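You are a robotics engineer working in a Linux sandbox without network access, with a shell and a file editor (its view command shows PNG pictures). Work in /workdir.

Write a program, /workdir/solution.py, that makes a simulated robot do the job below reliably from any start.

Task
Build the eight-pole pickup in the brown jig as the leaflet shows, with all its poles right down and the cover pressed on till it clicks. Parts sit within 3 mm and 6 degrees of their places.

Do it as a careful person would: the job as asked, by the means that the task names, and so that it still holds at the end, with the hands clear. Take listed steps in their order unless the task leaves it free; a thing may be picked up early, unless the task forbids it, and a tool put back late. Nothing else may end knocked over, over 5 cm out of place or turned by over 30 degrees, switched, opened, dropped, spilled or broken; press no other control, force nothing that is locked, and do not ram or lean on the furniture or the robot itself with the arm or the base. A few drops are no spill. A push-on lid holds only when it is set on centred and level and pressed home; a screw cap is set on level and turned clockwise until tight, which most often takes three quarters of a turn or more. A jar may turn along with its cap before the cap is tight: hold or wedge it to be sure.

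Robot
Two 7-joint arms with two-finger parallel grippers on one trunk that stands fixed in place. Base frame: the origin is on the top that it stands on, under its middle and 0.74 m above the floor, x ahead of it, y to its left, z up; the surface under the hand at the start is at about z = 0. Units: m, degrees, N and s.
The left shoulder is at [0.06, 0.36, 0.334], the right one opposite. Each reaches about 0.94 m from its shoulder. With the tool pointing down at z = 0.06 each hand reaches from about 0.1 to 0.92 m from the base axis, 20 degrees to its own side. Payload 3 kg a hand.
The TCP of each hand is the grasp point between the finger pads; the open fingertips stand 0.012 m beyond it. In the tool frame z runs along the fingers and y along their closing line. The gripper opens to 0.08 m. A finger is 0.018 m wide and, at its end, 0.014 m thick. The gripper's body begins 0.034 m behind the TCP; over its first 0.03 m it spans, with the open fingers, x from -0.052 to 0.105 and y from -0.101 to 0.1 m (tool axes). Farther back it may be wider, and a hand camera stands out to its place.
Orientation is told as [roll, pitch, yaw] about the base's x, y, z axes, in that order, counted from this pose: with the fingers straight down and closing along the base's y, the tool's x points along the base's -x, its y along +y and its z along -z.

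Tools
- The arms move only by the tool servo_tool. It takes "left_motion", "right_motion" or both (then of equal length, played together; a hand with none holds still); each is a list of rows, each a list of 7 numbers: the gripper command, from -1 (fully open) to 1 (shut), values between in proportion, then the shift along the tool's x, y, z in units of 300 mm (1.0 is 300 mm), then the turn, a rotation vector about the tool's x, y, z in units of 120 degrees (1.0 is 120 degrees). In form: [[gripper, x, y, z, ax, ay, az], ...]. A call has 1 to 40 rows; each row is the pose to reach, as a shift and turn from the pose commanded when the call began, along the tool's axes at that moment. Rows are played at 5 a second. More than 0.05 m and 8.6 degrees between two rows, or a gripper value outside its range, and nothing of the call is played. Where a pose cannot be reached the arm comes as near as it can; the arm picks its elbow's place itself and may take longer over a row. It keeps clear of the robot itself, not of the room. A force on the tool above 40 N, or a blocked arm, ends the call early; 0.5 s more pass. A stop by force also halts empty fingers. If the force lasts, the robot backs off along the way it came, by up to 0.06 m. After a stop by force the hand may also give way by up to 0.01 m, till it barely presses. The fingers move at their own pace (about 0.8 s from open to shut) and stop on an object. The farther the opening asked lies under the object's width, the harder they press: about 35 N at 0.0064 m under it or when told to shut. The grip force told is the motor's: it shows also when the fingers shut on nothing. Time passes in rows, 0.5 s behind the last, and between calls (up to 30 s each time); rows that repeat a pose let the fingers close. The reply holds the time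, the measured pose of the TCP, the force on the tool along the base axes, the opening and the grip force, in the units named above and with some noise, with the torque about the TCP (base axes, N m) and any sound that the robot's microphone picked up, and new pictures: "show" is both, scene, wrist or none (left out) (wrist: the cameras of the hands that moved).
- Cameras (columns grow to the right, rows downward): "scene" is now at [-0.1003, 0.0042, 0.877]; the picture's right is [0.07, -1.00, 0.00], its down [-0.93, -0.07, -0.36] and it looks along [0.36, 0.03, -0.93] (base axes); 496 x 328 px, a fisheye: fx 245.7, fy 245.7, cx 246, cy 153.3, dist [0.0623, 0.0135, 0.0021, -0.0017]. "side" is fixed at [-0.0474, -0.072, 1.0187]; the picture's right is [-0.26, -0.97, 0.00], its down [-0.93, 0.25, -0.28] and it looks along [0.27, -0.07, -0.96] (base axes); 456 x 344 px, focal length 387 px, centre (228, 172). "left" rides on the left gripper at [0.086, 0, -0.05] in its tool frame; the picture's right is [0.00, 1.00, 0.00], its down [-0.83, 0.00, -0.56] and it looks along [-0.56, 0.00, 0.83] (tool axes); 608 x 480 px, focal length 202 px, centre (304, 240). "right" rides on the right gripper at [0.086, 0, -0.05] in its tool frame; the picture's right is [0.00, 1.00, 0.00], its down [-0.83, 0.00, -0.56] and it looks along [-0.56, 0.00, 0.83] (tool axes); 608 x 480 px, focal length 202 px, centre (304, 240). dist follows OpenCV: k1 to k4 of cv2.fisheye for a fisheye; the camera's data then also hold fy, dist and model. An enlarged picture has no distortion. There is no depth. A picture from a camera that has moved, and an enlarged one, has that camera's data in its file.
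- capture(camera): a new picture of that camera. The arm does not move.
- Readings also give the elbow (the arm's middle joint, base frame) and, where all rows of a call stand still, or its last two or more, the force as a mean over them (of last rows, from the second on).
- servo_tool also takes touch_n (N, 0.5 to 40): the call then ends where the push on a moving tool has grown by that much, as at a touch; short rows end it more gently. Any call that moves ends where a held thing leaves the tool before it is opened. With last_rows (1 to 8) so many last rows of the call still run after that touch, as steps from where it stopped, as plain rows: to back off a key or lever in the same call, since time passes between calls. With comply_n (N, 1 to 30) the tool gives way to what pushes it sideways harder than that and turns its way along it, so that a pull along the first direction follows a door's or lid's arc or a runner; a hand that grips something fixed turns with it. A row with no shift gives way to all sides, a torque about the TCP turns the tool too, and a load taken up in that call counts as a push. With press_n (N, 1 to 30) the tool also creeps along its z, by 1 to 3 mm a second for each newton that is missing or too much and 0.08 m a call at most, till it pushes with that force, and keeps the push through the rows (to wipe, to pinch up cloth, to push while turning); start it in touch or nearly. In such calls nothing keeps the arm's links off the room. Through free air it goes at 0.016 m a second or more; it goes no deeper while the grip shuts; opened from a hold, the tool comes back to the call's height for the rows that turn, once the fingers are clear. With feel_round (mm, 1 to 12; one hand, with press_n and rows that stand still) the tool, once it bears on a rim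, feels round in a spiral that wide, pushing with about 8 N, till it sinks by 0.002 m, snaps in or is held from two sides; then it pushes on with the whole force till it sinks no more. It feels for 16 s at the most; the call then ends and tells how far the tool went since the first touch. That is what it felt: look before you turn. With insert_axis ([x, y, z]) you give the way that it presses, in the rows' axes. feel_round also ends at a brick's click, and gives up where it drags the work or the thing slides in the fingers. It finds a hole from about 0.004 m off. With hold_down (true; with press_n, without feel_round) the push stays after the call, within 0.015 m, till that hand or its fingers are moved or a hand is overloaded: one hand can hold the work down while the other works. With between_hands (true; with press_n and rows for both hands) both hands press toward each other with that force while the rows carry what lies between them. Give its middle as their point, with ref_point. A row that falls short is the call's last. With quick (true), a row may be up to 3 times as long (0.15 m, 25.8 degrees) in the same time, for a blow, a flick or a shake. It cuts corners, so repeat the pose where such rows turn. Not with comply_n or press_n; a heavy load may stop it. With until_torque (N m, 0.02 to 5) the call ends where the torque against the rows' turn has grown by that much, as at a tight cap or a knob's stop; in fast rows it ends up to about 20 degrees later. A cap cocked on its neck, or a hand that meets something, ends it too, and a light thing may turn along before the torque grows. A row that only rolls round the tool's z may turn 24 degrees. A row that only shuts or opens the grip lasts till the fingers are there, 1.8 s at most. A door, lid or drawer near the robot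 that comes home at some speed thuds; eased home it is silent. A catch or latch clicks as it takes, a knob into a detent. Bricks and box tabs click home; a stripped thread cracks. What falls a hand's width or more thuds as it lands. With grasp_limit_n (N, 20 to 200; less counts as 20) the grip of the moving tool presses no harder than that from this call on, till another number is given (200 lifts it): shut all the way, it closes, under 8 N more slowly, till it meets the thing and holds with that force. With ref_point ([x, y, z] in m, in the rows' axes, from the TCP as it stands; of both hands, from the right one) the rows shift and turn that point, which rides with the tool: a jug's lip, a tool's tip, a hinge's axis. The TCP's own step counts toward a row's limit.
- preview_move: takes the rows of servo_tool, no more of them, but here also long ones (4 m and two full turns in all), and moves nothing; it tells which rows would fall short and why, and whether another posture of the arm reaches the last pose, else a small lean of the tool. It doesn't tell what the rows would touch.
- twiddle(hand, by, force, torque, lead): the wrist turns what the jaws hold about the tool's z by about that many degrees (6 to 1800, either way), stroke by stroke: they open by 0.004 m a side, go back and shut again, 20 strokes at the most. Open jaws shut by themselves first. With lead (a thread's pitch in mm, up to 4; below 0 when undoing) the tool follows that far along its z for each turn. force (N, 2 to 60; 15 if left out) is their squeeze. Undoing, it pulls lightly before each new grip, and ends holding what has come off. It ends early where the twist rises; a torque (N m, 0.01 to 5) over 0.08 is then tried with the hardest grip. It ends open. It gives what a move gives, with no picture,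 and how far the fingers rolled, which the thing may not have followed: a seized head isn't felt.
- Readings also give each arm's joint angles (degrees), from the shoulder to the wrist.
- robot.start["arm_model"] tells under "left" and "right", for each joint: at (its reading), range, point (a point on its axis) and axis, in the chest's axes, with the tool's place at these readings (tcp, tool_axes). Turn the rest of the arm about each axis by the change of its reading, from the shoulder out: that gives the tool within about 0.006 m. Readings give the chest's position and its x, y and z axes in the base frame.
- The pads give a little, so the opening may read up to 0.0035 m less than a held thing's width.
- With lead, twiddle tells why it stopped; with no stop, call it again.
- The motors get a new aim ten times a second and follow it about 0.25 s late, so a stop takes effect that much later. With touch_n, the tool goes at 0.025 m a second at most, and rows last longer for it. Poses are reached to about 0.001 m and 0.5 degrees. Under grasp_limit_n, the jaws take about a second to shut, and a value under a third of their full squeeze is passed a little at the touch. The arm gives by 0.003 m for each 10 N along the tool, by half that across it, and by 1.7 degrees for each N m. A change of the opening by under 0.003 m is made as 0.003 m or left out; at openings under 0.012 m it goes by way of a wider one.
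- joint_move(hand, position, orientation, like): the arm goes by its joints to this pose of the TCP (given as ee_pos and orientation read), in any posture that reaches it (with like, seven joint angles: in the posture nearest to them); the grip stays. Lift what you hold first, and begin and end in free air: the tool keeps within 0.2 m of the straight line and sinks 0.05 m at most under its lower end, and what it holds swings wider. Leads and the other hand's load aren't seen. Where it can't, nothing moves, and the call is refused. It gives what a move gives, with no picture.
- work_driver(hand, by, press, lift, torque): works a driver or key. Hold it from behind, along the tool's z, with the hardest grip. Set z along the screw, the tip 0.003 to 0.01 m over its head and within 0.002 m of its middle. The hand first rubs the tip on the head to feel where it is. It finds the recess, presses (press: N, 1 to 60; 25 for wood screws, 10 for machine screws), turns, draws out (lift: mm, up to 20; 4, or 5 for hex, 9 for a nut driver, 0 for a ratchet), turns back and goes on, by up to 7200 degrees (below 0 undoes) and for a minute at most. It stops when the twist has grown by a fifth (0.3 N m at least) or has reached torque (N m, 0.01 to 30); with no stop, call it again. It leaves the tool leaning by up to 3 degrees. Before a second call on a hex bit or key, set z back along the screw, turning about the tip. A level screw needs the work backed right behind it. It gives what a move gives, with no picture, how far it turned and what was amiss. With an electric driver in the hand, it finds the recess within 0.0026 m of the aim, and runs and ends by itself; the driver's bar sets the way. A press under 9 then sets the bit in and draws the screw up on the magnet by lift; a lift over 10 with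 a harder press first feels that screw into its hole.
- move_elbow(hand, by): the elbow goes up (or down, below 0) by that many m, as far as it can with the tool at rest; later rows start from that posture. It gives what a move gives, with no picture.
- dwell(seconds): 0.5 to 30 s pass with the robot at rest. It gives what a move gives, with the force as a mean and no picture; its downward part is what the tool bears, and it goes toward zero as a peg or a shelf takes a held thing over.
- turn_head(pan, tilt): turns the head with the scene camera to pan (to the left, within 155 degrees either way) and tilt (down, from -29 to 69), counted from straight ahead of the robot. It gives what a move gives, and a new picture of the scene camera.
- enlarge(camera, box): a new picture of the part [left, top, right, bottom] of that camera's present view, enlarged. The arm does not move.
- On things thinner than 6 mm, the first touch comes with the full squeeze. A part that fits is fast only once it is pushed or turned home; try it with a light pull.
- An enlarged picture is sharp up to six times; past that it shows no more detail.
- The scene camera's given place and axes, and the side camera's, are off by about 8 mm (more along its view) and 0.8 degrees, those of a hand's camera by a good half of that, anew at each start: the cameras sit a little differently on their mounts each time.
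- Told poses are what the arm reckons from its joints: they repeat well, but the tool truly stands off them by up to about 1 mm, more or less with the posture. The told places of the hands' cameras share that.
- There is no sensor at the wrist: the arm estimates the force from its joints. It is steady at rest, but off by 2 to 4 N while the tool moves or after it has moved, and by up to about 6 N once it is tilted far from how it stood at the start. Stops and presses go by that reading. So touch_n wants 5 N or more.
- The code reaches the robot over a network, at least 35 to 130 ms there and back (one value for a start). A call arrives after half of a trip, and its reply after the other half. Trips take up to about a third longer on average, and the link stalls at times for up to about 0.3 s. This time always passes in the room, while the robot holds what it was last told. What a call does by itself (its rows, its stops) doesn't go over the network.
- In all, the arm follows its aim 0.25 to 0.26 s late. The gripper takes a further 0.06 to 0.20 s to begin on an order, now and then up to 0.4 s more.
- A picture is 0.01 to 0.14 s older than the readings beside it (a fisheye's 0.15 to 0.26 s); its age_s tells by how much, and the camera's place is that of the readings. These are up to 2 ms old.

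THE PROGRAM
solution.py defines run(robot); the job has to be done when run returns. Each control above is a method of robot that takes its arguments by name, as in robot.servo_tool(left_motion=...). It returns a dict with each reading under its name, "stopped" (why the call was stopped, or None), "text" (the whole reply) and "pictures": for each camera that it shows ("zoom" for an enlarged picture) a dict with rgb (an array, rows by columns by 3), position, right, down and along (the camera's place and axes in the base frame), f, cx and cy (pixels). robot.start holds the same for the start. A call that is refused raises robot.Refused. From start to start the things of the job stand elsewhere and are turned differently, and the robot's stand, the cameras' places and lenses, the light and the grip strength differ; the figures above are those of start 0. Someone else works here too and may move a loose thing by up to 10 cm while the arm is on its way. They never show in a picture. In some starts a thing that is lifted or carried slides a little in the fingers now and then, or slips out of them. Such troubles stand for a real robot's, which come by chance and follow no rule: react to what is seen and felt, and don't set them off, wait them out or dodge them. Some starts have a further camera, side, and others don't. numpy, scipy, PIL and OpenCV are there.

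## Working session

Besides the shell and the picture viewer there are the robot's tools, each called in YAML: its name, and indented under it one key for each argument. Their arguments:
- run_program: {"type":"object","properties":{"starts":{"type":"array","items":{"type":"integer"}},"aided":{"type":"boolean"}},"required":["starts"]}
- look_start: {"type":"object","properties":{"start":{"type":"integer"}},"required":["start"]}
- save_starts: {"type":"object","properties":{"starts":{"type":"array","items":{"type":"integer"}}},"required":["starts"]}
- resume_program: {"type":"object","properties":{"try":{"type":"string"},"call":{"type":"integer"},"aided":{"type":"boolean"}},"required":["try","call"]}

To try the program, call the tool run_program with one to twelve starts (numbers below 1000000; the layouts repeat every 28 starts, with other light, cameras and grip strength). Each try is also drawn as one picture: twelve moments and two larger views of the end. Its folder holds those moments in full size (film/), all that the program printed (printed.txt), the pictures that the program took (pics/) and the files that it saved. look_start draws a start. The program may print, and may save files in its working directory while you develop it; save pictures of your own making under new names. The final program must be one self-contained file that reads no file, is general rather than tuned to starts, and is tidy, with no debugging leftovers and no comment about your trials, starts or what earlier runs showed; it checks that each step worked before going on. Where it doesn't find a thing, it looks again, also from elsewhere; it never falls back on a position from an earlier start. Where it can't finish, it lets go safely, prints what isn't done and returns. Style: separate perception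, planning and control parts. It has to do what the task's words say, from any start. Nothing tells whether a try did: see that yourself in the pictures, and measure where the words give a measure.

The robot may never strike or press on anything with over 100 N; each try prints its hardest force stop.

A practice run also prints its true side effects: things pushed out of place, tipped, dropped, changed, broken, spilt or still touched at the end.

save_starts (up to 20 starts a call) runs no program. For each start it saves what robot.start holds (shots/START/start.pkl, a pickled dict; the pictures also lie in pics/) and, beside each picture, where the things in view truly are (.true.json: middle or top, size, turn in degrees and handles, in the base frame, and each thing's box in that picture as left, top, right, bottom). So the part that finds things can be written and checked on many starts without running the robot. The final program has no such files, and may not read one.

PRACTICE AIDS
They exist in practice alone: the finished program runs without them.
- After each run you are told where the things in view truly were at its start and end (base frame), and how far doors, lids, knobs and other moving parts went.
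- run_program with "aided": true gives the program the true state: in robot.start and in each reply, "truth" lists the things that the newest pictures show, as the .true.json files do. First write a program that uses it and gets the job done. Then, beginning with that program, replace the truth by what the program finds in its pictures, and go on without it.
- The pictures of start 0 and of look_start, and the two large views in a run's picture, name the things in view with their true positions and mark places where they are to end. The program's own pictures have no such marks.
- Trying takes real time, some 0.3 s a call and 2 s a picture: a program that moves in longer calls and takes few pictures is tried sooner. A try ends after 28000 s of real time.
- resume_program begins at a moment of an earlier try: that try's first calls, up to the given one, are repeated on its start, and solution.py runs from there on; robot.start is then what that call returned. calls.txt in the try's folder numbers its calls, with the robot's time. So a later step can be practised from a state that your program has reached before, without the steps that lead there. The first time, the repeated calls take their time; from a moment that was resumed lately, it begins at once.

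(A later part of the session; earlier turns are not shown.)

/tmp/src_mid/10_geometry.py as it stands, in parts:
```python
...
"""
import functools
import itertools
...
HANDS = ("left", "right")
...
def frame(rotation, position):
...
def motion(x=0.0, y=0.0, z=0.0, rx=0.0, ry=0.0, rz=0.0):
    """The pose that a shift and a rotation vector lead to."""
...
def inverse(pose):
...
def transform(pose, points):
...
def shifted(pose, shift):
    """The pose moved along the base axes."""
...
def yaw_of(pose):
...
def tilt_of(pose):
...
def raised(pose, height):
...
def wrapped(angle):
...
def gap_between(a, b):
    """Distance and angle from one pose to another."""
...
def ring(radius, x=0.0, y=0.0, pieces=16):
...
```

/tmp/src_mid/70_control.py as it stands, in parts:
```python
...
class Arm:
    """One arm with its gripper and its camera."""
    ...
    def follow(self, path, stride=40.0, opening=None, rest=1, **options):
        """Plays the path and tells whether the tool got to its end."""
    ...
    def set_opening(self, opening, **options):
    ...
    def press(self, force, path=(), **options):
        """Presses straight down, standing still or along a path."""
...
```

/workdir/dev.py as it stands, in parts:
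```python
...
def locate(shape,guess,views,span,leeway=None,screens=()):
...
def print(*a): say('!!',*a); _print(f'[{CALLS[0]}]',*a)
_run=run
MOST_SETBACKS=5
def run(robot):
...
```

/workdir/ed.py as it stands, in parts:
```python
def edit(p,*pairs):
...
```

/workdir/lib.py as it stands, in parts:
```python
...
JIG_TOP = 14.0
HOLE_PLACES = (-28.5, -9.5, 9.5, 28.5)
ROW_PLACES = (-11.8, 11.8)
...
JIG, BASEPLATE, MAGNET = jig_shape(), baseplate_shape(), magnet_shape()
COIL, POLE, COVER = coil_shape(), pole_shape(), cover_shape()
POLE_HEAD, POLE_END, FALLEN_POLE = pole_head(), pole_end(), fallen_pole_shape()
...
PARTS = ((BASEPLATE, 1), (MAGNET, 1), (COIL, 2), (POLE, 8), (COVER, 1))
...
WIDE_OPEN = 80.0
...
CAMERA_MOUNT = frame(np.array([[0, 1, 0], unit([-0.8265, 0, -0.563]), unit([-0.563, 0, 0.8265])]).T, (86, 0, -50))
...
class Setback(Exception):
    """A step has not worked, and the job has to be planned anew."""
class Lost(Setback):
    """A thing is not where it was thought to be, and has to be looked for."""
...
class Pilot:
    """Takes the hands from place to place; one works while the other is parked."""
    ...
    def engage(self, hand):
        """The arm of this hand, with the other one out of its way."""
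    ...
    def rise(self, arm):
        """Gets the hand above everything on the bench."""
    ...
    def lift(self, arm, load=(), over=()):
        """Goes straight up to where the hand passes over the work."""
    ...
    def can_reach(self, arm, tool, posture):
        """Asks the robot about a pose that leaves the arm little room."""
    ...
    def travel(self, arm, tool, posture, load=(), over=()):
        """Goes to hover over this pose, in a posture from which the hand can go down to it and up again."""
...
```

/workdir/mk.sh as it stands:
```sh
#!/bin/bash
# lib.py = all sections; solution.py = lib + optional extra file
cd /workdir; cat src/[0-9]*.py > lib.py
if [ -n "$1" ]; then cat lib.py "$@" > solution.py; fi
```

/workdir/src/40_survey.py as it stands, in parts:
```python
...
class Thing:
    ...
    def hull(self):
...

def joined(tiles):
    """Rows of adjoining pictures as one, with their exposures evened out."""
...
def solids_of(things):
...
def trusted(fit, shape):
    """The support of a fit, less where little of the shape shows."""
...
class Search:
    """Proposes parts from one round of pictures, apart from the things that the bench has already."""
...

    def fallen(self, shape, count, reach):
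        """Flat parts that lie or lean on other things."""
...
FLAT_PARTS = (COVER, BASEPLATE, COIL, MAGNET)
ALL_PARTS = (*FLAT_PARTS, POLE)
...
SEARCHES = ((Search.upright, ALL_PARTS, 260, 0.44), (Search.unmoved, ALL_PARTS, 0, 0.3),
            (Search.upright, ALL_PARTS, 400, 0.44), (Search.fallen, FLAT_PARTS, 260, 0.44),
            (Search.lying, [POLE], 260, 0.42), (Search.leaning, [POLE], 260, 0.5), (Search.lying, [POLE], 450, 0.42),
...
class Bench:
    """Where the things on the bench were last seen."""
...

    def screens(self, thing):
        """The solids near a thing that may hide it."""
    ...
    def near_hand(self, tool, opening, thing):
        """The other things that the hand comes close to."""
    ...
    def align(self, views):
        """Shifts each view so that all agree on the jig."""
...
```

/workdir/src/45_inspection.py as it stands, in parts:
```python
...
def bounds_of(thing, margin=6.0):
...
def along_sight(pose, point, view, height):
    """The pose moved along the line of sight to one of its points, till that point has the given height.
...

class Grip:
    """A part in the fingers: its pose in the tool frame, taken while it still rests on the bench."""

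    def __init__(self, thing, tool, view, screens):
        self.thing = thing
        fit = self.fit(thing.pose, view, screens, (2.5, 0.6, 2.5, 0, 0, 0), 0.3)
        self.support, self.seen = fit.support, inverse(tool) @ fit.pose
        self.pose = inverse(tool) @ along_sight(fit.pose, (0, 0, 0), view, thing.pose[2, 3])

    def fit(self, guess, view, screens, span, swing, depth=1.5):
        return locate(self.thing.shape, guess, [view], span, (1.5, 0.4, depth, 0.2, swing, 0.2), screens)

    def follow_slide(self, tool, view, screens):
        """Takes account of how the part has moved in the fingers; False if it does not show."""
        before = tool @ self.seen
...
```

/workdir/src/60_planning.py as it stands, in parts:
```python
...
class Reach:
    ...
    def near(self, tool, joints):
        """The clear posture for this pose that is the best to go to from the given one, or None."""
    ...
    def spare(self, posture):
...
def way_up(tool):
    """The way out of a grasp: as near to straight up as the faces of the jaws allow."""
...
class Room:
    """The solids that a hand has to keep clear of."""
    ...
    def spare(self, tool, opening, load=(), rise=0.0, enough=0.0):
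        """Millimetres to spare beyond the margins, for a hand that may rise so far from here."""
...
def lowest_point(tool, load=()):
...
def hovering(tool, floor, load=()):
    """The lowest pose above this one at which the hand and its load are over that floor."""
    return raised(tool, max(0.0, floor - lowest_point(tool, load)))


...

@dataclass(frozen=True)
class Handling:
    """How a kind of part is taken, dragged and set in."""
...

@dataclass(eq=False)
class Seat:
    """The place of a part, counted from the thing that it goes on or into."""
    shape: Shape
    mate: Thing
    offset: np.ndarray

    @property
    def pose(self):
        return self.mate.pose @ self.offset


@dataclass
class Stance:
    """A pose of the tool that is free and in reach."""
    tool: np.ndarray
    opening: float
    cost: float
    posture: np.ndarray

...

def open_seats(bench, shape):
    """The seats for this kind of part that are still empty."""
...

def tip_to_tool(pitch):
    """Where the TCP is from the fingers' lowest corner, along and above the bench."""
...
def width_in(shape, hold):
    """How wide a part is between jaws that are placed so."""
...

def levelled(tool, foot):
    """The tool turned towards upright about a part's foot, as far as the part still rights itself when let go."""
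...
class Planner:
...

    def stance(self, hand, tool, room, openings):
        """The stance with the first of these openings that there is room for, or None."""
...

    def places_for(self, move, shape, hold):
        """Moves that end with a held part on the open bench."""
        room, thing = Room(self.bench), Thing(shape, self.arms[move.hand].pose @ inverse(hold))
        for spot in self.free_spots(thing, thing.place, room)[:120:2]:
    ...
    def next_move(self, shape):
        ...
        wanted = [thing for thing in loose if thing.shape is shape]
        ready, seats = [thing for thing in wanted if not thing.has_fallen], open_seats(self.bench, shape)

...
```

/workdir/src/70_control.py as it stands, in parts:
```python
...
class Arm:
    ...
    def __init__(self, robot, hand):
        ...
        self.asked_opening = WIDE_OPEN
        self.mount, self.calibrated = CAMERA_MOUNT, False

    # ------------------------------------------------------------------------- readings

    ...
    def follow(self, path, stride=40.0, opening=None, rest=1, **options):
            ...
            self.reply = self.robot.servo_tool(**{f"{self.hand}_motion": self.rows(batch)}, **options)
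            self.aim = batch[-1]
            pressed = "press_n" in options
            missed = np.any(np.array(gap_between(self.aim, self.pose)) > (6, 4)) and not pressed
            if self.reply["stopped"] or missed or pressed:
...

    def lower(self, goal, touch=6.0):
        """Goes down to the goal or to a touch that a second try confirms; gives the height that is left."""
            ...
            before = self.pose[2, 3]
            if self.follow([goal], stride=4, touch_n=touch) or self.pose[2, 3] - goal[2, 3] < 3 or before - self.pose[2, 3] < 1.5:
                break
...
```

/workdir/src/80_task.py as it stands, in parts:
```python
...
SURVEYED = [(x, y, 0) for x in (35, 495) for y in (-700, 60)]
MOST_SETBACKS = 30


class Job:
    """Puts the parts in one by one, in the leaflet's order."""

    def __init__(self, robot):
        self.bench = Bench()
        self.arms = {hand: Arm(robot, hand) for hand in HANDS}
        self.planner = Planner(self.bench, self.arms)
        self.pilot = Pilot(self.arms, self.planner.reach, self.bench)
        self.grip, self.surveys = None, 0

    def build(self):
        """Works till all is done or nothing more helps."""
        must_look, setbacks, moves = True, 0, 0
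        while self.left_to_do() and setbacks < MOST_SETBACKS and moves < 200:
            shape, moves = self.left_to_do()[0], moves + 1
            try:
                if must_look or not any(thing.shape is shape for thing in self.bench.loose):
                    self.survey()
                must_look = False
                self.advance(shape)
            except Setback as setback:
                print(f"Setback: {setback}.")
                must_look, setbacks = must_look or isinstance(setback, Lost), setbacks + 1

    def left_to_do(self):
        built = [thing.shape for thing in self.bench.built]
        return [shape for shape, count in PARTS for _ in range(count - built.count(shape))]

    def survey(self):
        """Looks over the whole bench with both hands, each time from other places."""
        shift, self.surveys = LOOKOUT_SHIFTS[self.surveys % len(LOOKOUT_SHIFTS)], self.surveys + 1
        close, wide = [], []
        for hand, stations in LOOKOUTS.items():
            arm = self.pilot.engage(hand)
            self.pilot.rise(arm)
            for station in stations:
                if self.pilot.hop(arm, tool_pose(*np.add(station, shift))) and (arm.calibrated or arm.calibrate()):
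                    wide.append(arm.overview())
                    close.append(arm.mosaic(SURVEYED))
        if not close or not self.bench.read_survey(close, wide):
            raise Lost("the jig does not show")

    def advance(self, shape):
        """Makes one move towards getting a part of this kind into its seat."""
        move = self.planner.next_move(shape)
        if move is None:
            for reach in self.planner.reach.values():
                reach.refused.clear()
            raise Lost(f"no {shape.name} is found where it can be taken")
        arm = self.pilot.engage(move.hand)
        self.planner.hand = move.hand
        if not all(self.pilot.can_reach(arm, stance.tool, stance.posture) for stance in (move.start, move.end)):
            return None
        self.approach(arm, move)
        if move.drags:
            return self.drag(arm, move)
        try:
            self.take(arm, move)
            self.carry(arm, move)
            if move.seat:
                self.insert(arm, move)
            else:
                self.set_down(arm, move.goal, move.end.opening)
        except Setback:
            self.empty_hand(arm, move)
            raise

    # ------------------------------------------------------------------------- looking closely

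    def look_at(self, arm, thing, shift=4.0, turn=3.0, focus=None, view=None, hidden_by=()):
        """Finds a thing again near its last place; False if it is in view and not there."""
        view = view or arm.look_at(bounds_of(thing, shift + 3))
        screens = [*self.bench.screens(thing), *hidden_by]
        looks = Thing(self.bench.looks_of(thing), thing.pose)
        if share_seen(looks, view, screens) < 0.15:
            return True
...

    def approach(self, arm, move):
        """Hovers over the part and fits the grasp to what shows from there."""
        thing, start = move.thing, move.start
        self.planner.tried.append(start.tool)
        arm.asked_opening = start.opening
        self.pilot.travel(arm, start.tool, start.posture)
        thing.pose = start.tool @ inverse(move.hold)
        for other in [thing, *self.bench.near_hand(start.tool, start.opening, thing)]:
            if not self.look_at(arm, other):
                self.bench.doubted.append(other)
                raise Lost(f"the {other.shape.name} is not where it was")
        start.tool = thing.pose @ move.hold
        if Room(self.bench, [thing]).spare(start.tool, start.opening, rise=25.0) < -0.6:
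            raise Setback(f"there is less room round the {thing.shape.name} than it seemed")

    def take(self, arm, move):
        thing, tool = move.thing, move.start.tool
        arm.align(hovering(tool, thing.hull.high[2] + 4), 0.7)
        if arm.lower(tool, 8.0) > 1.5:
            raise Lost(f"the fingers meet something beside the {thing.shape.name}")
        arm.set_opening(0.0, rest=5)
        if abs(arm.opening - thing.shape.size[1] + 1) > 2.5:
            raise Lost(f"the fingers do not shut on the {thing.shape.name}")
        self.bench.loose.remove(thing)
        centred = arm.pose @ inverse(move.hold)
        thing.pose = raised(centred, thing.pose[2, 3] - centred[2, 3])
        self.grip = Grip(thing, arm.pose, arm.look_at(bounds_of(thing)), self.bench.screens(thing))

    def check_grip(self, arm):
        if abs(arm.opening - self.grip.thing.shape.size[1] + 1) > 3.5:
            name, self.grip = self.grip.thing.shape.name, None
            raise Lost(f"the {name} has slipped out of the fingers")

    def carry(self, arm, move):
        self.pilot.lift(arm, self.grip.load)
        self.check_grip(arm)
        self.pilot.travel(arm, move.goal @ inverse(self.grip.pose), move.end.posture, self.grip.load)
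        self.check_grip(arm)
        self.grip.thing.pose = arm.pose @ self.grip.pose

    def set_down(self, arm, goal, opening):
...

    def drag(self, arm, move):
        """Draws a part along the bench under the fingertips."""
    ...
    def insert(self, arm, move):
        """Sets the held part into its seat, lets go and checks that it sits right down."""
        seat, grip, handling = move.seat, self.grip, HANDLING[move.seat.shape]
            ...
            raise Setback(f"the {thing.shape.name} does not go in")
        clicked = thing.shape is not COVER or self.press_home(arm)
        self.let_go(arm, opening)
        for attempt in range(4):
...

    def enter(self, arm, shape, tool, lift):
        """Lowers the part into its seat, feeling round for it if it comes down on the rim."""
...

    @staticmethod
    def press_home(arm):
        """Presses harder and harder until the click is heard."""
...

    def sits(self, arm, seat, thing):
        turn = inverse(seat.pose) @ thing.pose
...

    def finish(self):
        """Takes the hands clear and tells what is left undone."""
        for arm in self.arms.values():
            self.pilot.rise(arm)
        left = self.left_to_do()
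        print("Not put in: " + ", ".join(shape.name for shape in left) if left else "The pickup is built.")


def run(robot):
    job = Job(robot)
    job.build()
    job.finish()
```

```bash
cd /workdir && grep -h HEARD runs/0{18,19,20}*/trace.txt | sed 's/^\[[0-9]*\] //' | sort | uniq -c; for d in runs/020_start{14,21,23}; do echo $d; grep -n -B3 -A2 -E "slipped|was stopped" $d/trace.txt | cut -c1-260 | head -14; done
```

```text
     10 HEARD snap
runs/020_start14
103-[135]    r follow t=184 [ 272.9 -557.2   58.6  -30.8   20. ] err [-0.94  0.09 -0.13] F [ 1.3 -0.9 -0.9] w 0.0  NO stopped in row 5 (right hand): the held thing left the tool; the commanded pose is now the measured one 
104-[136]    r follow t=185 [ 273.2 -557.4   58.9  -30.8   20. ] err [ 0.3 -0.2  0.3] F [ 1.6 -0.8 -1.1] w 23.0    
105-[137]    r follow t=186 [ 273.2 -557.4   58.9  -30.8   20. ] err [ 0.3 -0.2  0.3] F [ 1.6 -0.8 -1.1] w 23.0    
106:[137] !! Setback: the magnet has slipped out of the fingers.
107-[139]    r follow t=189 [ 349.8 -499.6  329.6   -0.    15.1] err [-0.2  0.4 -0.4] F [-0.1  0.3  0.2] w 23.0    
108-[140]    r jump t=190 [ 340. -505.  330.   -0.   26.] True q [-27. -26.   5. 143.  -8.  87. -21.] dq 0 w 23.0 
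--
163-[215]   fit coil sup 0.49 n 212 moved [ 0.07 -0.11 -0.1   0.02  0.01  0.18] f 454
164-[216]    r follow t=276 [ 328.8 -504.5   63.3   -2.2   30.3] err [-0.06 -0.01 -0.24] F [ 3.7 -0.8 -1.7] w 20.9    
165-[218]    r follow t=279 [ 335.2 -425.    63.2  -65.5   29.7] err [ -2.46 -30.42  -0.22] F [0.  0.1 0.4] w 0.0  NO stopped in row 9 (right hand): the held thing left the tool; the commanded pose is now the measured one 
166:[218] !! Setback: the coil has slipped out of the fingers.
167-[220]    r follow t=282 [ 350.1 -500.2  330.2   -0.1   15. ] err [ 0.1 -0.2  0.2] F [ 2.7 -0.1 -0.2] w 0.0    
168-[221]    r jump t=284 [ 350. -590.  330.   -0.   26.] True q [-39. -17.   7. 136. -12.  84. -29.] dq 0 w 0.0 
runs/020_start21
23-[51]   fit baseplate sup 0.57 n 345 moved [-0.22 -0.02  0.   -0.07 -0.01  0.06] f 505
24-[52]    l follow t=57 [ 137.4 -127.4   53.7  -91.    -0.1] err [-0.29  0.29 -0.05] F [-0.3  0.4 -0.8] w 46.6    
25-[54]    l follow t=59 [ 309.7 -282.9   53.4  -89.9    0.4] err [-14.59  12.69  -0.3 ] F [1.3 1.2 0.1] w 0.0  NO stopped in row 8 (left hand): the held thing left the tool; the commanded pose is now the measured one 
26:[54] !! Setback: the baseplate has slipped out of the fingers.
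27-[56]    l follow t=63 [279.4 -99.8 329.9   0.   -0.3] err [-0.6  0.2 -0.1] F [-0.2 -1.4 -0.2] w 0.0    
28-[57]    l jump t=66 [454. 443. 426.  -0.  -1.] True q [-12. -29.  -0. 134.   0.  74. -12.] dq 0 w 0.0 
runs/020_start23
294-[278]   fit pole sup 0.43 n 57 moved [-2.62  0.01  0.39 -0.04  0.18  0.  ] f 1212
295-[279]    l follow t=295 [ 190.2 -285.    78.6 -149.9  -20. ] err [ 0.17 -0.13 -0.23] F [ 0.9 -0.3 -1.9] w 8.4    
296-[281]    l follow t=296 [ 271.9 -240.5   78.8 -150.   -20.1] err [-62.84 -34.13  -0.02] F [ 1.2 -0.3 -0.3] w 0.0  NO stopped in row 4 (left hand): the held thing left the tool; the commanded pose is now the measured one 
297:[281] !! Setback: the pole has slipped out of the fingers.
298-[283]    l follow t=301 [280.3 -99.4 330.   -0.1  -0. ] err [0.3 0.6 0. ] F [ 0.3 -1.  -0.5] w 0.0    
299-[284]    l jump t=304 [454. 444. 425.  -0.  -1.] True q [-11. -29.  -1. 134.  -0.  74. -12.] dq 1 w 0.0 grep: runs/019*/trace.txt: No such file or directory
```

```bash
cd /workdir && cat /tmp/bash_jobs.1000/5d1a8c0a0151/stdout | cut -c1-400 | tail -32
```

```text
    b.fixtures=[Thing([s for s in (RACK,*BOXES) if (s.size==z).all()][0],p) for z,p in d['fixtures']]
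46b pol0.55/1/t90 pol0.51/1/t90 pol0.66/0/t1 polX0.37/111/t90 | MISS pol[375, -220, 11]t133 3 41s
    b.fixtures=[Thing([s for s in (RACK,*BOXES) if (s.size==z).all()][0],p) for z,p in d['fixtures']]
IndexError: list index out of range
```

```bash
cd /workdir && ./mk.sh && timeout 550 ./py t_pl2.py 21r 28a 29a 34a 35a 36a 28b 29b 34b 35b 44b 2>&1 | cut -c1-600
```

```text
21r bas[253, -234, 19]t14 L1 w47+11 p14r-0>p-0 1s
28a bas[267, -240, 18]t16 L2 w47+11 p5r15>p10 5s | pol[337, -300, 5]t90 L1 w10+11 p0r0>p0L 2s | pol[159, -112, 5]t90 L3 w24+11 p0r0>p-0L 1s
29a pol[391, -143, 5]t90 L0 w10+11 p0r0>p-0L 1s | pol[382, -189, 5]t90 L6 w16+11 p0r-0>p0L 1s
34a pol[393, -179, 5]t90 L1 w10+11 p0r0>p-0L 1s | pol[375, -279, 5]t90 L1 w10+11 p-0r0>p-0L 1s | pol[338, -171, 28]t2 L0 w10+11 p-1r1>p-0 2s | pol[404, -63, 5]t90 L3 w24+11 p-15r0>p-15L 1s
35a pol[273, -175, 5]t90 L2 w10+11 p47r0>p-31 0s | pol[247, -189, 5]t90 L4 w10+11 p43r0>p-34 1s | pol[336, -289, 5]t90 R6 w10+11 p47r0>p-31 1s | pol[326, -276, 5]t90 R8 w10+11 p43r0>p-34 0s | pol[359, -280, 5]t90 R11 w10+11 p-26r0>p51 0s
36a pol[332, -172, 18]t90 NONE 0s | pol[249, -98, 5]t90 L4 w10+11 p-26r-0>p51 1s | pol[388, -147, 5]t90 L0 w10+11 p-0r0>p-0L 1s | pol[373, -192, 5]t90 L3 w24+11 p-15r0>p-15L 1s
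28b cov[339, -107, 15]t16 L1 w51+11 p0r-16>p-0 1s | bas[265, -240, 18]t15 L1 w47+11 p15r-15>p10 2s | mag[485, -91, 8]t35 NONE 0s
29b cov[325, -127, 25]t21 L1 w51+11 p-11r1>p10 1s
34b cov[341, -159, 33]t20 L1 w51+11 p11r-20>p10 1s
35b cov[300, -146, 28]t26 L0 w51+11 p-16r0>p10 1s
44b cov[324, -133, 30]t30 L1 w51+11 p-15r-26>p-0 1s
```

```bash
cd /workdir && cat > /tmp/e1.py <<'EOF'
from ed import edit
edit('60_planning.py',
'''    """The lowest pose above this one at which the hand and its load are over that floor."""
    return raised(tool, max(0.0, floor - lowest_point(tool, load)))
''','''    """The lowest pose on the way up from this one at which the hand and its load are over that floor."""
    way = way_up(tool)
    return shifted(tool, way / way[2] * max(0.0, floor - lowest_point(tool, load)))
''',
('@dataclass(eq=False)\nclass Seat:','@dataclass\nclass Stance:'),'',
('def open_seats(bench, shape):','def tip_to_tool'),'',
'open_seats(self.bench, shape)','self.bench.open_seats(shape)',
)
edit('40_survey.py',
'def joined(tiles):','''@dataclass(eq=False)
class Seat:
    """The place of a part, counted from the thing that it goes on or into."""
    shape: Shape
    mate: Thing
    offset: np.ndarray

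    @property
    def pose(self):
        return self.mate.pose @ self.offset

    def holds(self, thing):
        """Whether the part is in this seat, right down or not."""
        offset = transform(inverse(self.pose), thing.place) - (0, 0, self.shape.size[2] / 2)
        skew = 0 if self.shape is POLE else abs(wrapped(2 * yaw_of(inverse(self.pose) @ thing.pose))) / 2
        return thing.shape is self.shape and np.all(np.abs(offset) < (4, 4, 12)) and max(skew, tilt_of(thing.pose)) < 9


def joined(tiles):''',
'''    def screens(self, thing):''','''    def left_to_do(self):
        built = [thing.shape for thing in self.built]
        return [shape for shape, count in PARTS for _ in range(count - built.count(shape))]

    def open_seats(self, shape):
        """The seats for this kind of part that are still empty."""
        def built(kind):
            return [thing for thing in self.built if thing.shape is kind]

        if shape is BASEPLATE:
            seats = [Seat(shape, self.jig, motion(z=JIG_TOP))]
        elif shape is POLE:
            seats = [Seat(shape, coil, motion(x, 0, -5.8)) for coil in built(COIL) for x in HOLE_PLACES]
        else:
            offsets = {MAGNET: [(0, 0, 2.2)], COIL: [(0, y, 8.0) for y in ROW_PLACES], COVER: [(0, 0, 7.0)]}[shape]
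            seats = [Seat(shape, built(BASEPLATE)[0], motion(*offset)) for offset in offsets]
        return [seat for seat in seats if all(gap_between(seat.pose, thing.pose)[0] > 6 for thing in built(shape))]

    def screens(self, thing):''',
'''    def fallen(self, shape, count, reach):''','''    def seated(self, shape, count, reach):
        """Parts that have dropped into the seats that are next to be filled."""
        looks, parts = POLE_END if shape is POLE else shape, []
        for seat in self.bench.open_seats(shape) if shape is self.bench.left_to_do()[0] else ():
            fit = locate(looks, seat.pose, self.views, (1, 1, 0, 0, 0, 0), (1, 1, 0.5, 0.3, 0.3, 1),
                         solids_of(near(self.bench.things, seat.pose, shape)))
            parts.append(Thing(shape, fit.pose, trusted(fit, looks)))
        return parts

    def fallen(self, shape, count, reach):''',
'''            (Search.upright, ALL_PARTS, 400, 0.44), (Search.fallen, FLAT_PARTS, 260, 0.44),''',
'''            (Search.seated, ALL_PARTS, 0, 0.5), (Search.upright, ALL_PARTS, 400, 0.44), (Search.fallen, FLAT_PARTS, 260, 0.44),''',
)
edit('45_inspection.py',
('class Grip:','    def fit(self, guess'),'''class Grip:
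    """A part in the fingers, with its pose in the tool frame."""

    def __init__(self, thing, tool, width):
        self.thing, self.width = thing, width
        self.pose = self.seen = inverse(tool) @ thing.pose

    def measure(self, tool, view, screens):
        """Finds the pose exactly, while the part still rests on the bench."""
        fit = self.fit(self.thing.pose, view, screens, (2.5, 0.6, 2.5, 0, 0, 0), 0.3)
        self.seen = inverse(tool) @ fit.pose
        self.pose = inverse(tool) @ along_sight(fit.pose, (0, 0, 0), view, self.thing.pose[2, 3])

''')
edit('70_control.py',
'''        self.mount, self.calibrated = CAMERA_MOUNT, False
''','''        self.mount, self.calibrated = CAMERA_MOUNT, False
        self.heard_click = False
''',
'''            self.aim = batch[-1]
''','''            self.aim = batch[-1]
            self.heard_click |= self.reply.get("heard") == "snap"
''',
'def lower(self, goal, touch=6.0):','def lower(self, goal, touch=6.0, stride=4.0):',
'self.follow([goal], stride=4, touch_n=touch)','self.follow([goal], stride, touch_n=touch)',
)
edit('80_task.py',
('class Job:','    def survey(self):'),'''class Job:
    """Puts the parts in one by one, in the leaflet's order."""

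    def __init__(self, robot):
        self.robot, self.bench = robot, Bench()
        self.arms = {hand: Arm(robot, hand) for hand in HANDS}
        self.planner = Planner(self.bench, self.arms)
        self.pilot = Pilot(self.arms, self.planner.reach, self.bench)
        self.grip, self.surveys, self.misfit = None, 0, False

    def build(self):
        """Works till all is done or nothing more helps."""
        must_look, setbacks, moves = True, 0, 0
        while self.bench.left_to_do() and setbacks < MOST_SETBACKS and moves < MOST_MOVES:
            shape, moves = self.bench.left_to_do()[0], moves + 1
            try:
                if must_look or not any(thing.shape is shape for thing in self.bench.loose):
                    self.survey()
                must_look = False
                self.advance(shape)
            except (Setback, self.robot.Refused) as setback:
                print(f"Setback: {setback}.")
                must_look, setbacks = must_look or type(setback) is not Setback, setbacks + 1

''',
'MOST_SETBACKS = 30','MOST_SETBACKS, MOST_MOVES = 30, 200',
('    def advance(self, shape):','    # ------------------------------------------------------------------------- looking closely'),
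'''    def advance(self, shape):
        """Makes one move towards getting a part of this kind into its seat."""
        for seat, thing in itertools.product(self.bench.open_seats(shape), self.bench.loose):
            if seat.holds(thing) and not self.misfit:
                self.bench.loose.remove(thing)
                return self.confirm(self.hover_over(seat)[0], seat, min(
                    likenesses(shape, seat.pose), key=lambda pose: gap_between(pose, thing.pose)[1]))
        move = self.planner.next_move(shape)
        if move is None:
            self.planner.forget_refusals()
            self.bench.doubted, self.misfit = [], False
            raise Lost(f"no {shape.name} is found where it can be taken")
        arm = self.pilot.engage(move.hand)
        self.planner.hand = move.hand
        if all(self.pilot.can_reach(arm, stance.tool, stance.posture) for stance in (move.start, move.end)):
            self.approach(arm, move)
            return self.drag(arm, move) if move.drags else self.transfer(arm, move)
        return None

    def transfer(self, arm, move):
        """Takes a part and sets it into its seat, or down elsewhere."""
        try:
            self.take(arm, move)
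            self.carry(arm, move)
            if not move.seat:
                return self.set_down(arm, move)
            pose = self.insert(arm, move)
        except (Setback, self.robot.Refused):
            self.empty_hand(arm, move)
            raise
        return self.confirm(arm, move.seat, pose)

''',
('    def approach(self, arm, move):','    def drag(self, arm, move):'),
'''    def approach(self, arm, move):
        """Hovers over the part and fits the grasp to what shows from there."""
        thing, start = move.thing, move.start
        self.planner.tried.append(start.tool)
        arm.asked_opening = start.opening
        self.pilot.travel(arm, start.tool, start.posture)
        thing.pose = planned = start.tool @ inverse(move.hold)
        for other in [thing, *self.bench.near_hand(start.tool, start.opening, thing)]:
            if not self.look_at(arm, other, 7.0 if other.has_fallen else 4.0):
                self.bench.doubted.append(other)
                raise Lost(f"the {other.shape.name} is not where it was")
        start.tool = nearest_likeness(thing.shape, thing.pose, planned) @ move.hold
        if (gap_between(planned @ move.hold, start.tool)[1] > 12
                or Room(self.bench, [thing]).spare(start.tool, start.opening, rise=25.0) < -0.6):
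            raise Setback(f"the {thing.shape.name} has to be taken in another way")

    def take(self, arm, move):
        thing, tool = move.thing, move.start.tool
        arm.align(hovering(tool, thing.hull.high[2] + 4), 0.7)
        blocked = arm.lower(tool, 8.0) > 1.5
        if not blocked:
            arm.set_opening(0.0, rest=5)
        if blocked or not min(thing.shape.size[1], width := width_in(thing.shape, move.hold)) - 3.5 < arm.opening < width + 1.5:
            self.bench.doubted.append(thing)
            raise Lost(f"the fingers do not get hold of the {thing.shape.name}")
        self.bench.loose.remove(thing)
        centred = arm.pose @ inverse(move.hold)
        thing.pose = raised(centred, (tool @ inverse(move.hold))[2, 3] - centred[2, 3])
        self.grip, self.misfit = Grip(thing, arm.pose, arm.opening), False
        if move.seat:
            self.grip.measure(arm.pose, arm.look_at(bounds_of(thing)), self.bench.screens(thing))

    def check_grip(self, arm):
        if arm.opening < self.grip.width - 3:
            raise Lost(f"the {self.grip.thing.shape.name} has slipped")

    def carry(self, arm, move):
        self.pilot.lift(arm, self.grip.load)
        self.check_grip(arm)
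        self.pilot.travel(arm, move.end.tool, move.end.posture, self.grip.load)
        self.check_grip(arm)
        self.grip.thing.pose = arm.pose @ self.grip.pose

    def set_down(self, arm, move):
        """Lowers the part till it touches the bench, lets go and checks how it has come to rest."""
        thing = self.grip.thing
        arm.lower(raised(move.end.tool, 4.0))
        self.check_grip(arm)
        arm.lower(raised(move.end.tool, -5.0), stride=1.5)
        self.let_go(arm, max(move.end.opening, arm.opening + 5))
        thing.pose = move.goal
        self.bench.loose.append(thing)
        if not self.look_at(arm, thing, 9.0, 6.0):
            raise Lost(f"the {thing.shape.name} has not stayed where it was set down")

    def let_go(self, arm, opening):
        released = [Thing(self.grip.thing.shape, arm.pose @ self.grip.pose)] if self.grip else []
        self.grip = None
        arm.set_opening(opening, rest=4)
        self.pilot.lift(arm, over=released)

    def empty_hand(self, arm, move):
        """After a setback: a part that is still held is set down on the open bench."""
        places = self.planner.places_for(move, self.grip) if self.grip else iter(())
        for _ in range(4):
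            if self.grip and arm.set_opening(0.0, rest=4) and arm.opening > 4 and (place := next(places, None)):
                self.grip.width = arm.opening
                try:
                    self.carry(arm, place)
                    self.set_down(arm, place)
                except Setback:
                    if not self.grip:
                        raise
        self.release(arm, move.start.opening)

    def release(self, arm, opening):
        """Lets go of whatever is still held as low as it can, and backs off upwards."""
        if self.grip and arm.opening > 4:
            arm.lower(hovering(raised(arm.aim, -400), 1.0, self.grip.load))
        self.let_go(arm, max(opening, min(arm.opening + 5, WIDE_OPEN)))
        arm.follow([raised(arm.aim, 25)])

''',
('        clicked = thing.shape is not COVER or self.press_home(arm)\n        self.let_go','    def enter('),
'''        if thing.shape is COVER:
            self.press_home(arm)
        self.let_go(arm, opening)
        return seat.pose @ turn

    def confirm(self, arm, seat, pose):
        """Counts a part as built once it is seen to sit right down; one that lies high is worked in."""
        thing, turn = Thing(seat.shape, pose, mate=seat.mate), inverse(seat.pose) @ pose
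        self.misfit = True
        for attempt in range(4):
            thing.pose = seat.pose @ turn
            if self.sits(arm, seat, thing) and (thing.shape is not COVER or self.has_clicked()):
                self.misfit = False
                return self.bench.built.append(thing)
            if attempt < 3:
                arm = self.settle(seat, 2.0 + attempt)
        raise Lost(f"the {thing.shape.name} does not sit right")

    def hover_over(self, seat):
        """Goes to where the fingertips can be put on the part in this seat; gives the arm and that stance."""
        presses = self.planner.presses(Thing(seat.shape, seat.pose), Room(self.bench))
        if not presses:
            raise Lost(f"the {seat.shape.name} cannot be reached in its seat")
        _, self.planner.hand, _, stance = presses[0]
        arm = self.pilot.engage(self.planner.hand)
        arm.asked_opening = seat.shape.size[1] + 15
        self.pilot.travel(arm, stance.tool, stance.posture, over=[Thing(seat.shape, raised(seat.pose, 10))])
        return arm, stance

    def settle(self, seat, radius):
        """Presses on a part that lies high and works it round in a small circle."""
        arm, stance = self.hover_over(seat)
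        arm.set_opening(stance.opening, rest=4)
        arm.lower(raised(stance.tool, -2.0))
        circle = [shifted(arm.aim, (*point, 0)) for point in radius * ring(1.0, pieces=12)]
        arm.press(6.0, [*circle, circle[0], arm.aim])
        if seat.shape is COVER:
            self.press_home(arm)
        self.pilot.lift(arm, over=[Thing(seat.shape, raised(seat.pose, 4))])
        arm.set_opening(seat.shape.size[1] + 15, rest=4)
        return arm

''',
('    @staticmethod\n    def press_home','    def sits('),'''    def press_home(self, arm):
        """Presses harder and harder until the click is heard."""
        for force in (20.0, 26.0, 30.0):
            arm.press(force)
            if self.has_clicked():
                return

    def has_clicked(self):
        return any(arm.heard_click for arm in self.arms.values())

''',
('    def finish(self):',None),'''    def finish(self):
        """Takes the hands clear and tells what is left undone."""
        left = self.bench.left_to_do()
        print("Not put in: " + ", ".join(shape.name for shape in left) if left else "The pickup is built.")
        if self.grip:
            self.release(self.arms[self.planner.hand], 0.0)
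        for arm in self.arms.values():
            with contextlib.suppress(Setback, self.robot.Refused):
                self.pilot.rise(arm)


def run(robot):
    job = Job(robot)
    try:
        job.build()
    finally:
        job.finish()
''',
'''return self.confirm(self.hover_over(seat)[0], seat, min(
                    likenesses(shape, seat.pose), key=lambda pose: gap_between(pose, thing.pose)[1]))''',
'return self.confirm(self.hover_over(seat)[0], seat, nearest_likeness(shape, seat.pose, thing.pose))',
'"""Sets the held part into its seat, lets go and checks that it sits right down."""','"""Sets the held part into its seat and lets go; gives the pose that it should have."""',
)
edit('10_geometry.py','import functools','import contextlib\nimport functools')
edit('60_planning.py',
'def levelled(tool, foot):','''def nearest_likeness(shape, pose, other):
    return min(likenesses(shape, pose), key=lambda likeness: gap_between(likeness, other)[1])


def levelled(tool, foot):''',
'''    def places_for(self, move, shape, hold):
        """Moves that end with a held part on the open bench."""
        room, thing''','''    def places_for(self, move, grip):
        """Moves that end with a held part on the open bench."""
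        shape, hold = grip.thing.shape, inverse(grip.pose)
        room, thing''',
'''    def stance(self, hand, tool, room, openings):''','''    def forget_refusals(self):
        for reach in self.reach.values():
            reach.refused.clear()

    def stance(self, hand, tool, room, openings):''')
EOF
python3 /tmp/e1.py 2>&1 || PYTHONPATH=/workdir python3 /tmp/e1.py; ./mk.sh dev.py && ./py -c "import solution" && sed -n '/def insert/,/def confirm/p' src/80_task.py
```

```text
    def insert(self, arm, move):
        """Sets the held part into its seat and lets go; gives the pose that it should have."""
        seat, grip, handling = move.seat, self.grip, HANDLING[move.seat.shape]
        thing, turn = grip.thing, motion(rz=yaw_of(inverse(seat.pose) @ move.goal))
        for _ in range(3):
            view = self.look_at_seat(arm, seat, thing)
            if not grip.follow_slide(arm.pose, view, self.bench.screens(thing)):
                raise Setback(f"the {thing.shape.name} does not show in the fingers")
            tool = seat.pose @ turn @ inverse(grip.pose)
            lift, opening = lowest_release(Room(self.bench), thing.shape, tool)
            if lift is None:
                raise Setback(f"the {thing.shape.name} is held so that it cannot be set in")
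            arm.align(raised(tool, handling.mouth + 2.5), 0.3, thing.shape.size[0] / 2)
            entered = self.enter(arm, thing.shape, tool, lift)
            self.check_grip(arm)
            if entered:
                break
            self.pilot.lift(arm, grip.load)
            self.check_grip(arm)
            thing.pose = arm.pose @ grip.pose
        else:
            raise Setback(f"the {thing.shape.name} does not go in")
        if thing.shape is COVER:
            self.press_home(arm)
        self.let_go(arm, opening)
        return seat.pose @ turn

    def confirm(self, arm, seat, pose):
```

```bash
cd /workdir && cat > /tmp/e1.py <<'EOF'
from ed import edit
edit('70_control.py','self.heard_click |= self.reply.get("heard") == "snap"','self.heard_click |= "snap" in str(self.reply.get("heard"))')
edit('80_task.py',
'return self.confirm(self.hover_over(seat)[0], seat, nearest_likeness(shape, seat.pose, thing.pose))',
'return self.confirm(seat, nearest_likeness(shape, seat.pose, thing.pose))',
'return self.confirm(arm, move.seat, pose)','return self.confirm(move.seat, pose, arm)',
('    def confirm(self','    def hover_over'),'''    def confirm(self, seat, pose, arm=None):
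        """Counts a part as built once it is seen right down, or the cover once it has clicked; else works it in."""
        thing, turn = Thing(seat.shape, pose, mate=seat.mate), inverse(seat.pose) @ pose
        self.misfit = True
        arm = arm or self.hover_over(seat)[0]
        for attempt in range(4):
            thing.pose = seat.pose @ turn
            if self.has_clicked() if thing.shape is COVER else self.sits(arm, seat, thing):
                self.misfit = False
                return self.bench.built.append(thing)
            if attempt < 3:
                arm = self.settle(seat, 2.0 + attempt)
        raise Lost(f"the {thing.shape.name} does not sit right")

''',
'''            arm.lower(hovering(raised(arm.aim, -400), 1.0, self.grip.load))
        self.let_go(arm, max(opening, min(arm.opening + 5, WIDE_OPEN)))
''','''            arm.lower(raised(arm.aim, -lowest_point(arm.aim, self.grip.load)))
            opening = max(opening, arm.opening + 5)
        self.let_go(arm, opening)
''',
'''        if thing.shape is COVER:
            self.press_home(arm)
        self.let_go''','''        if thing.shape is COVER:
            self.press_home(arm)
        self.let_go''',
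'''        self.grip, self.misfit = Grip(thing, arm.pose, arm.opening), False
''','''        self.grip, self.misfit = Grip(thing, arm.pose, arm.opening), False
        for each in self.arms.values():
            each.heard_click = False
''')
edit('60_planning.py',
'''        ready, seats = [thing for thing in wanted if not thing.has_fallen], self.bench.open_seats(shape)
''','''        seats = [seat for seat in self.bench.open_seats(shape) if not any(map(seat.holds, wanted))]
        ready = [thing for thing in wanted if seats and not thing.has_fallen]
''')
EOF
PYTHONPATH=/workdir python3 /tmp/e1.py; sed -i 's/^MOST_SETBACKS=5/MOST_SETBACKS=8/' dev.py; ./mk.sh dev.py && ./py -c "import solution"
```

```text
(no output)
```

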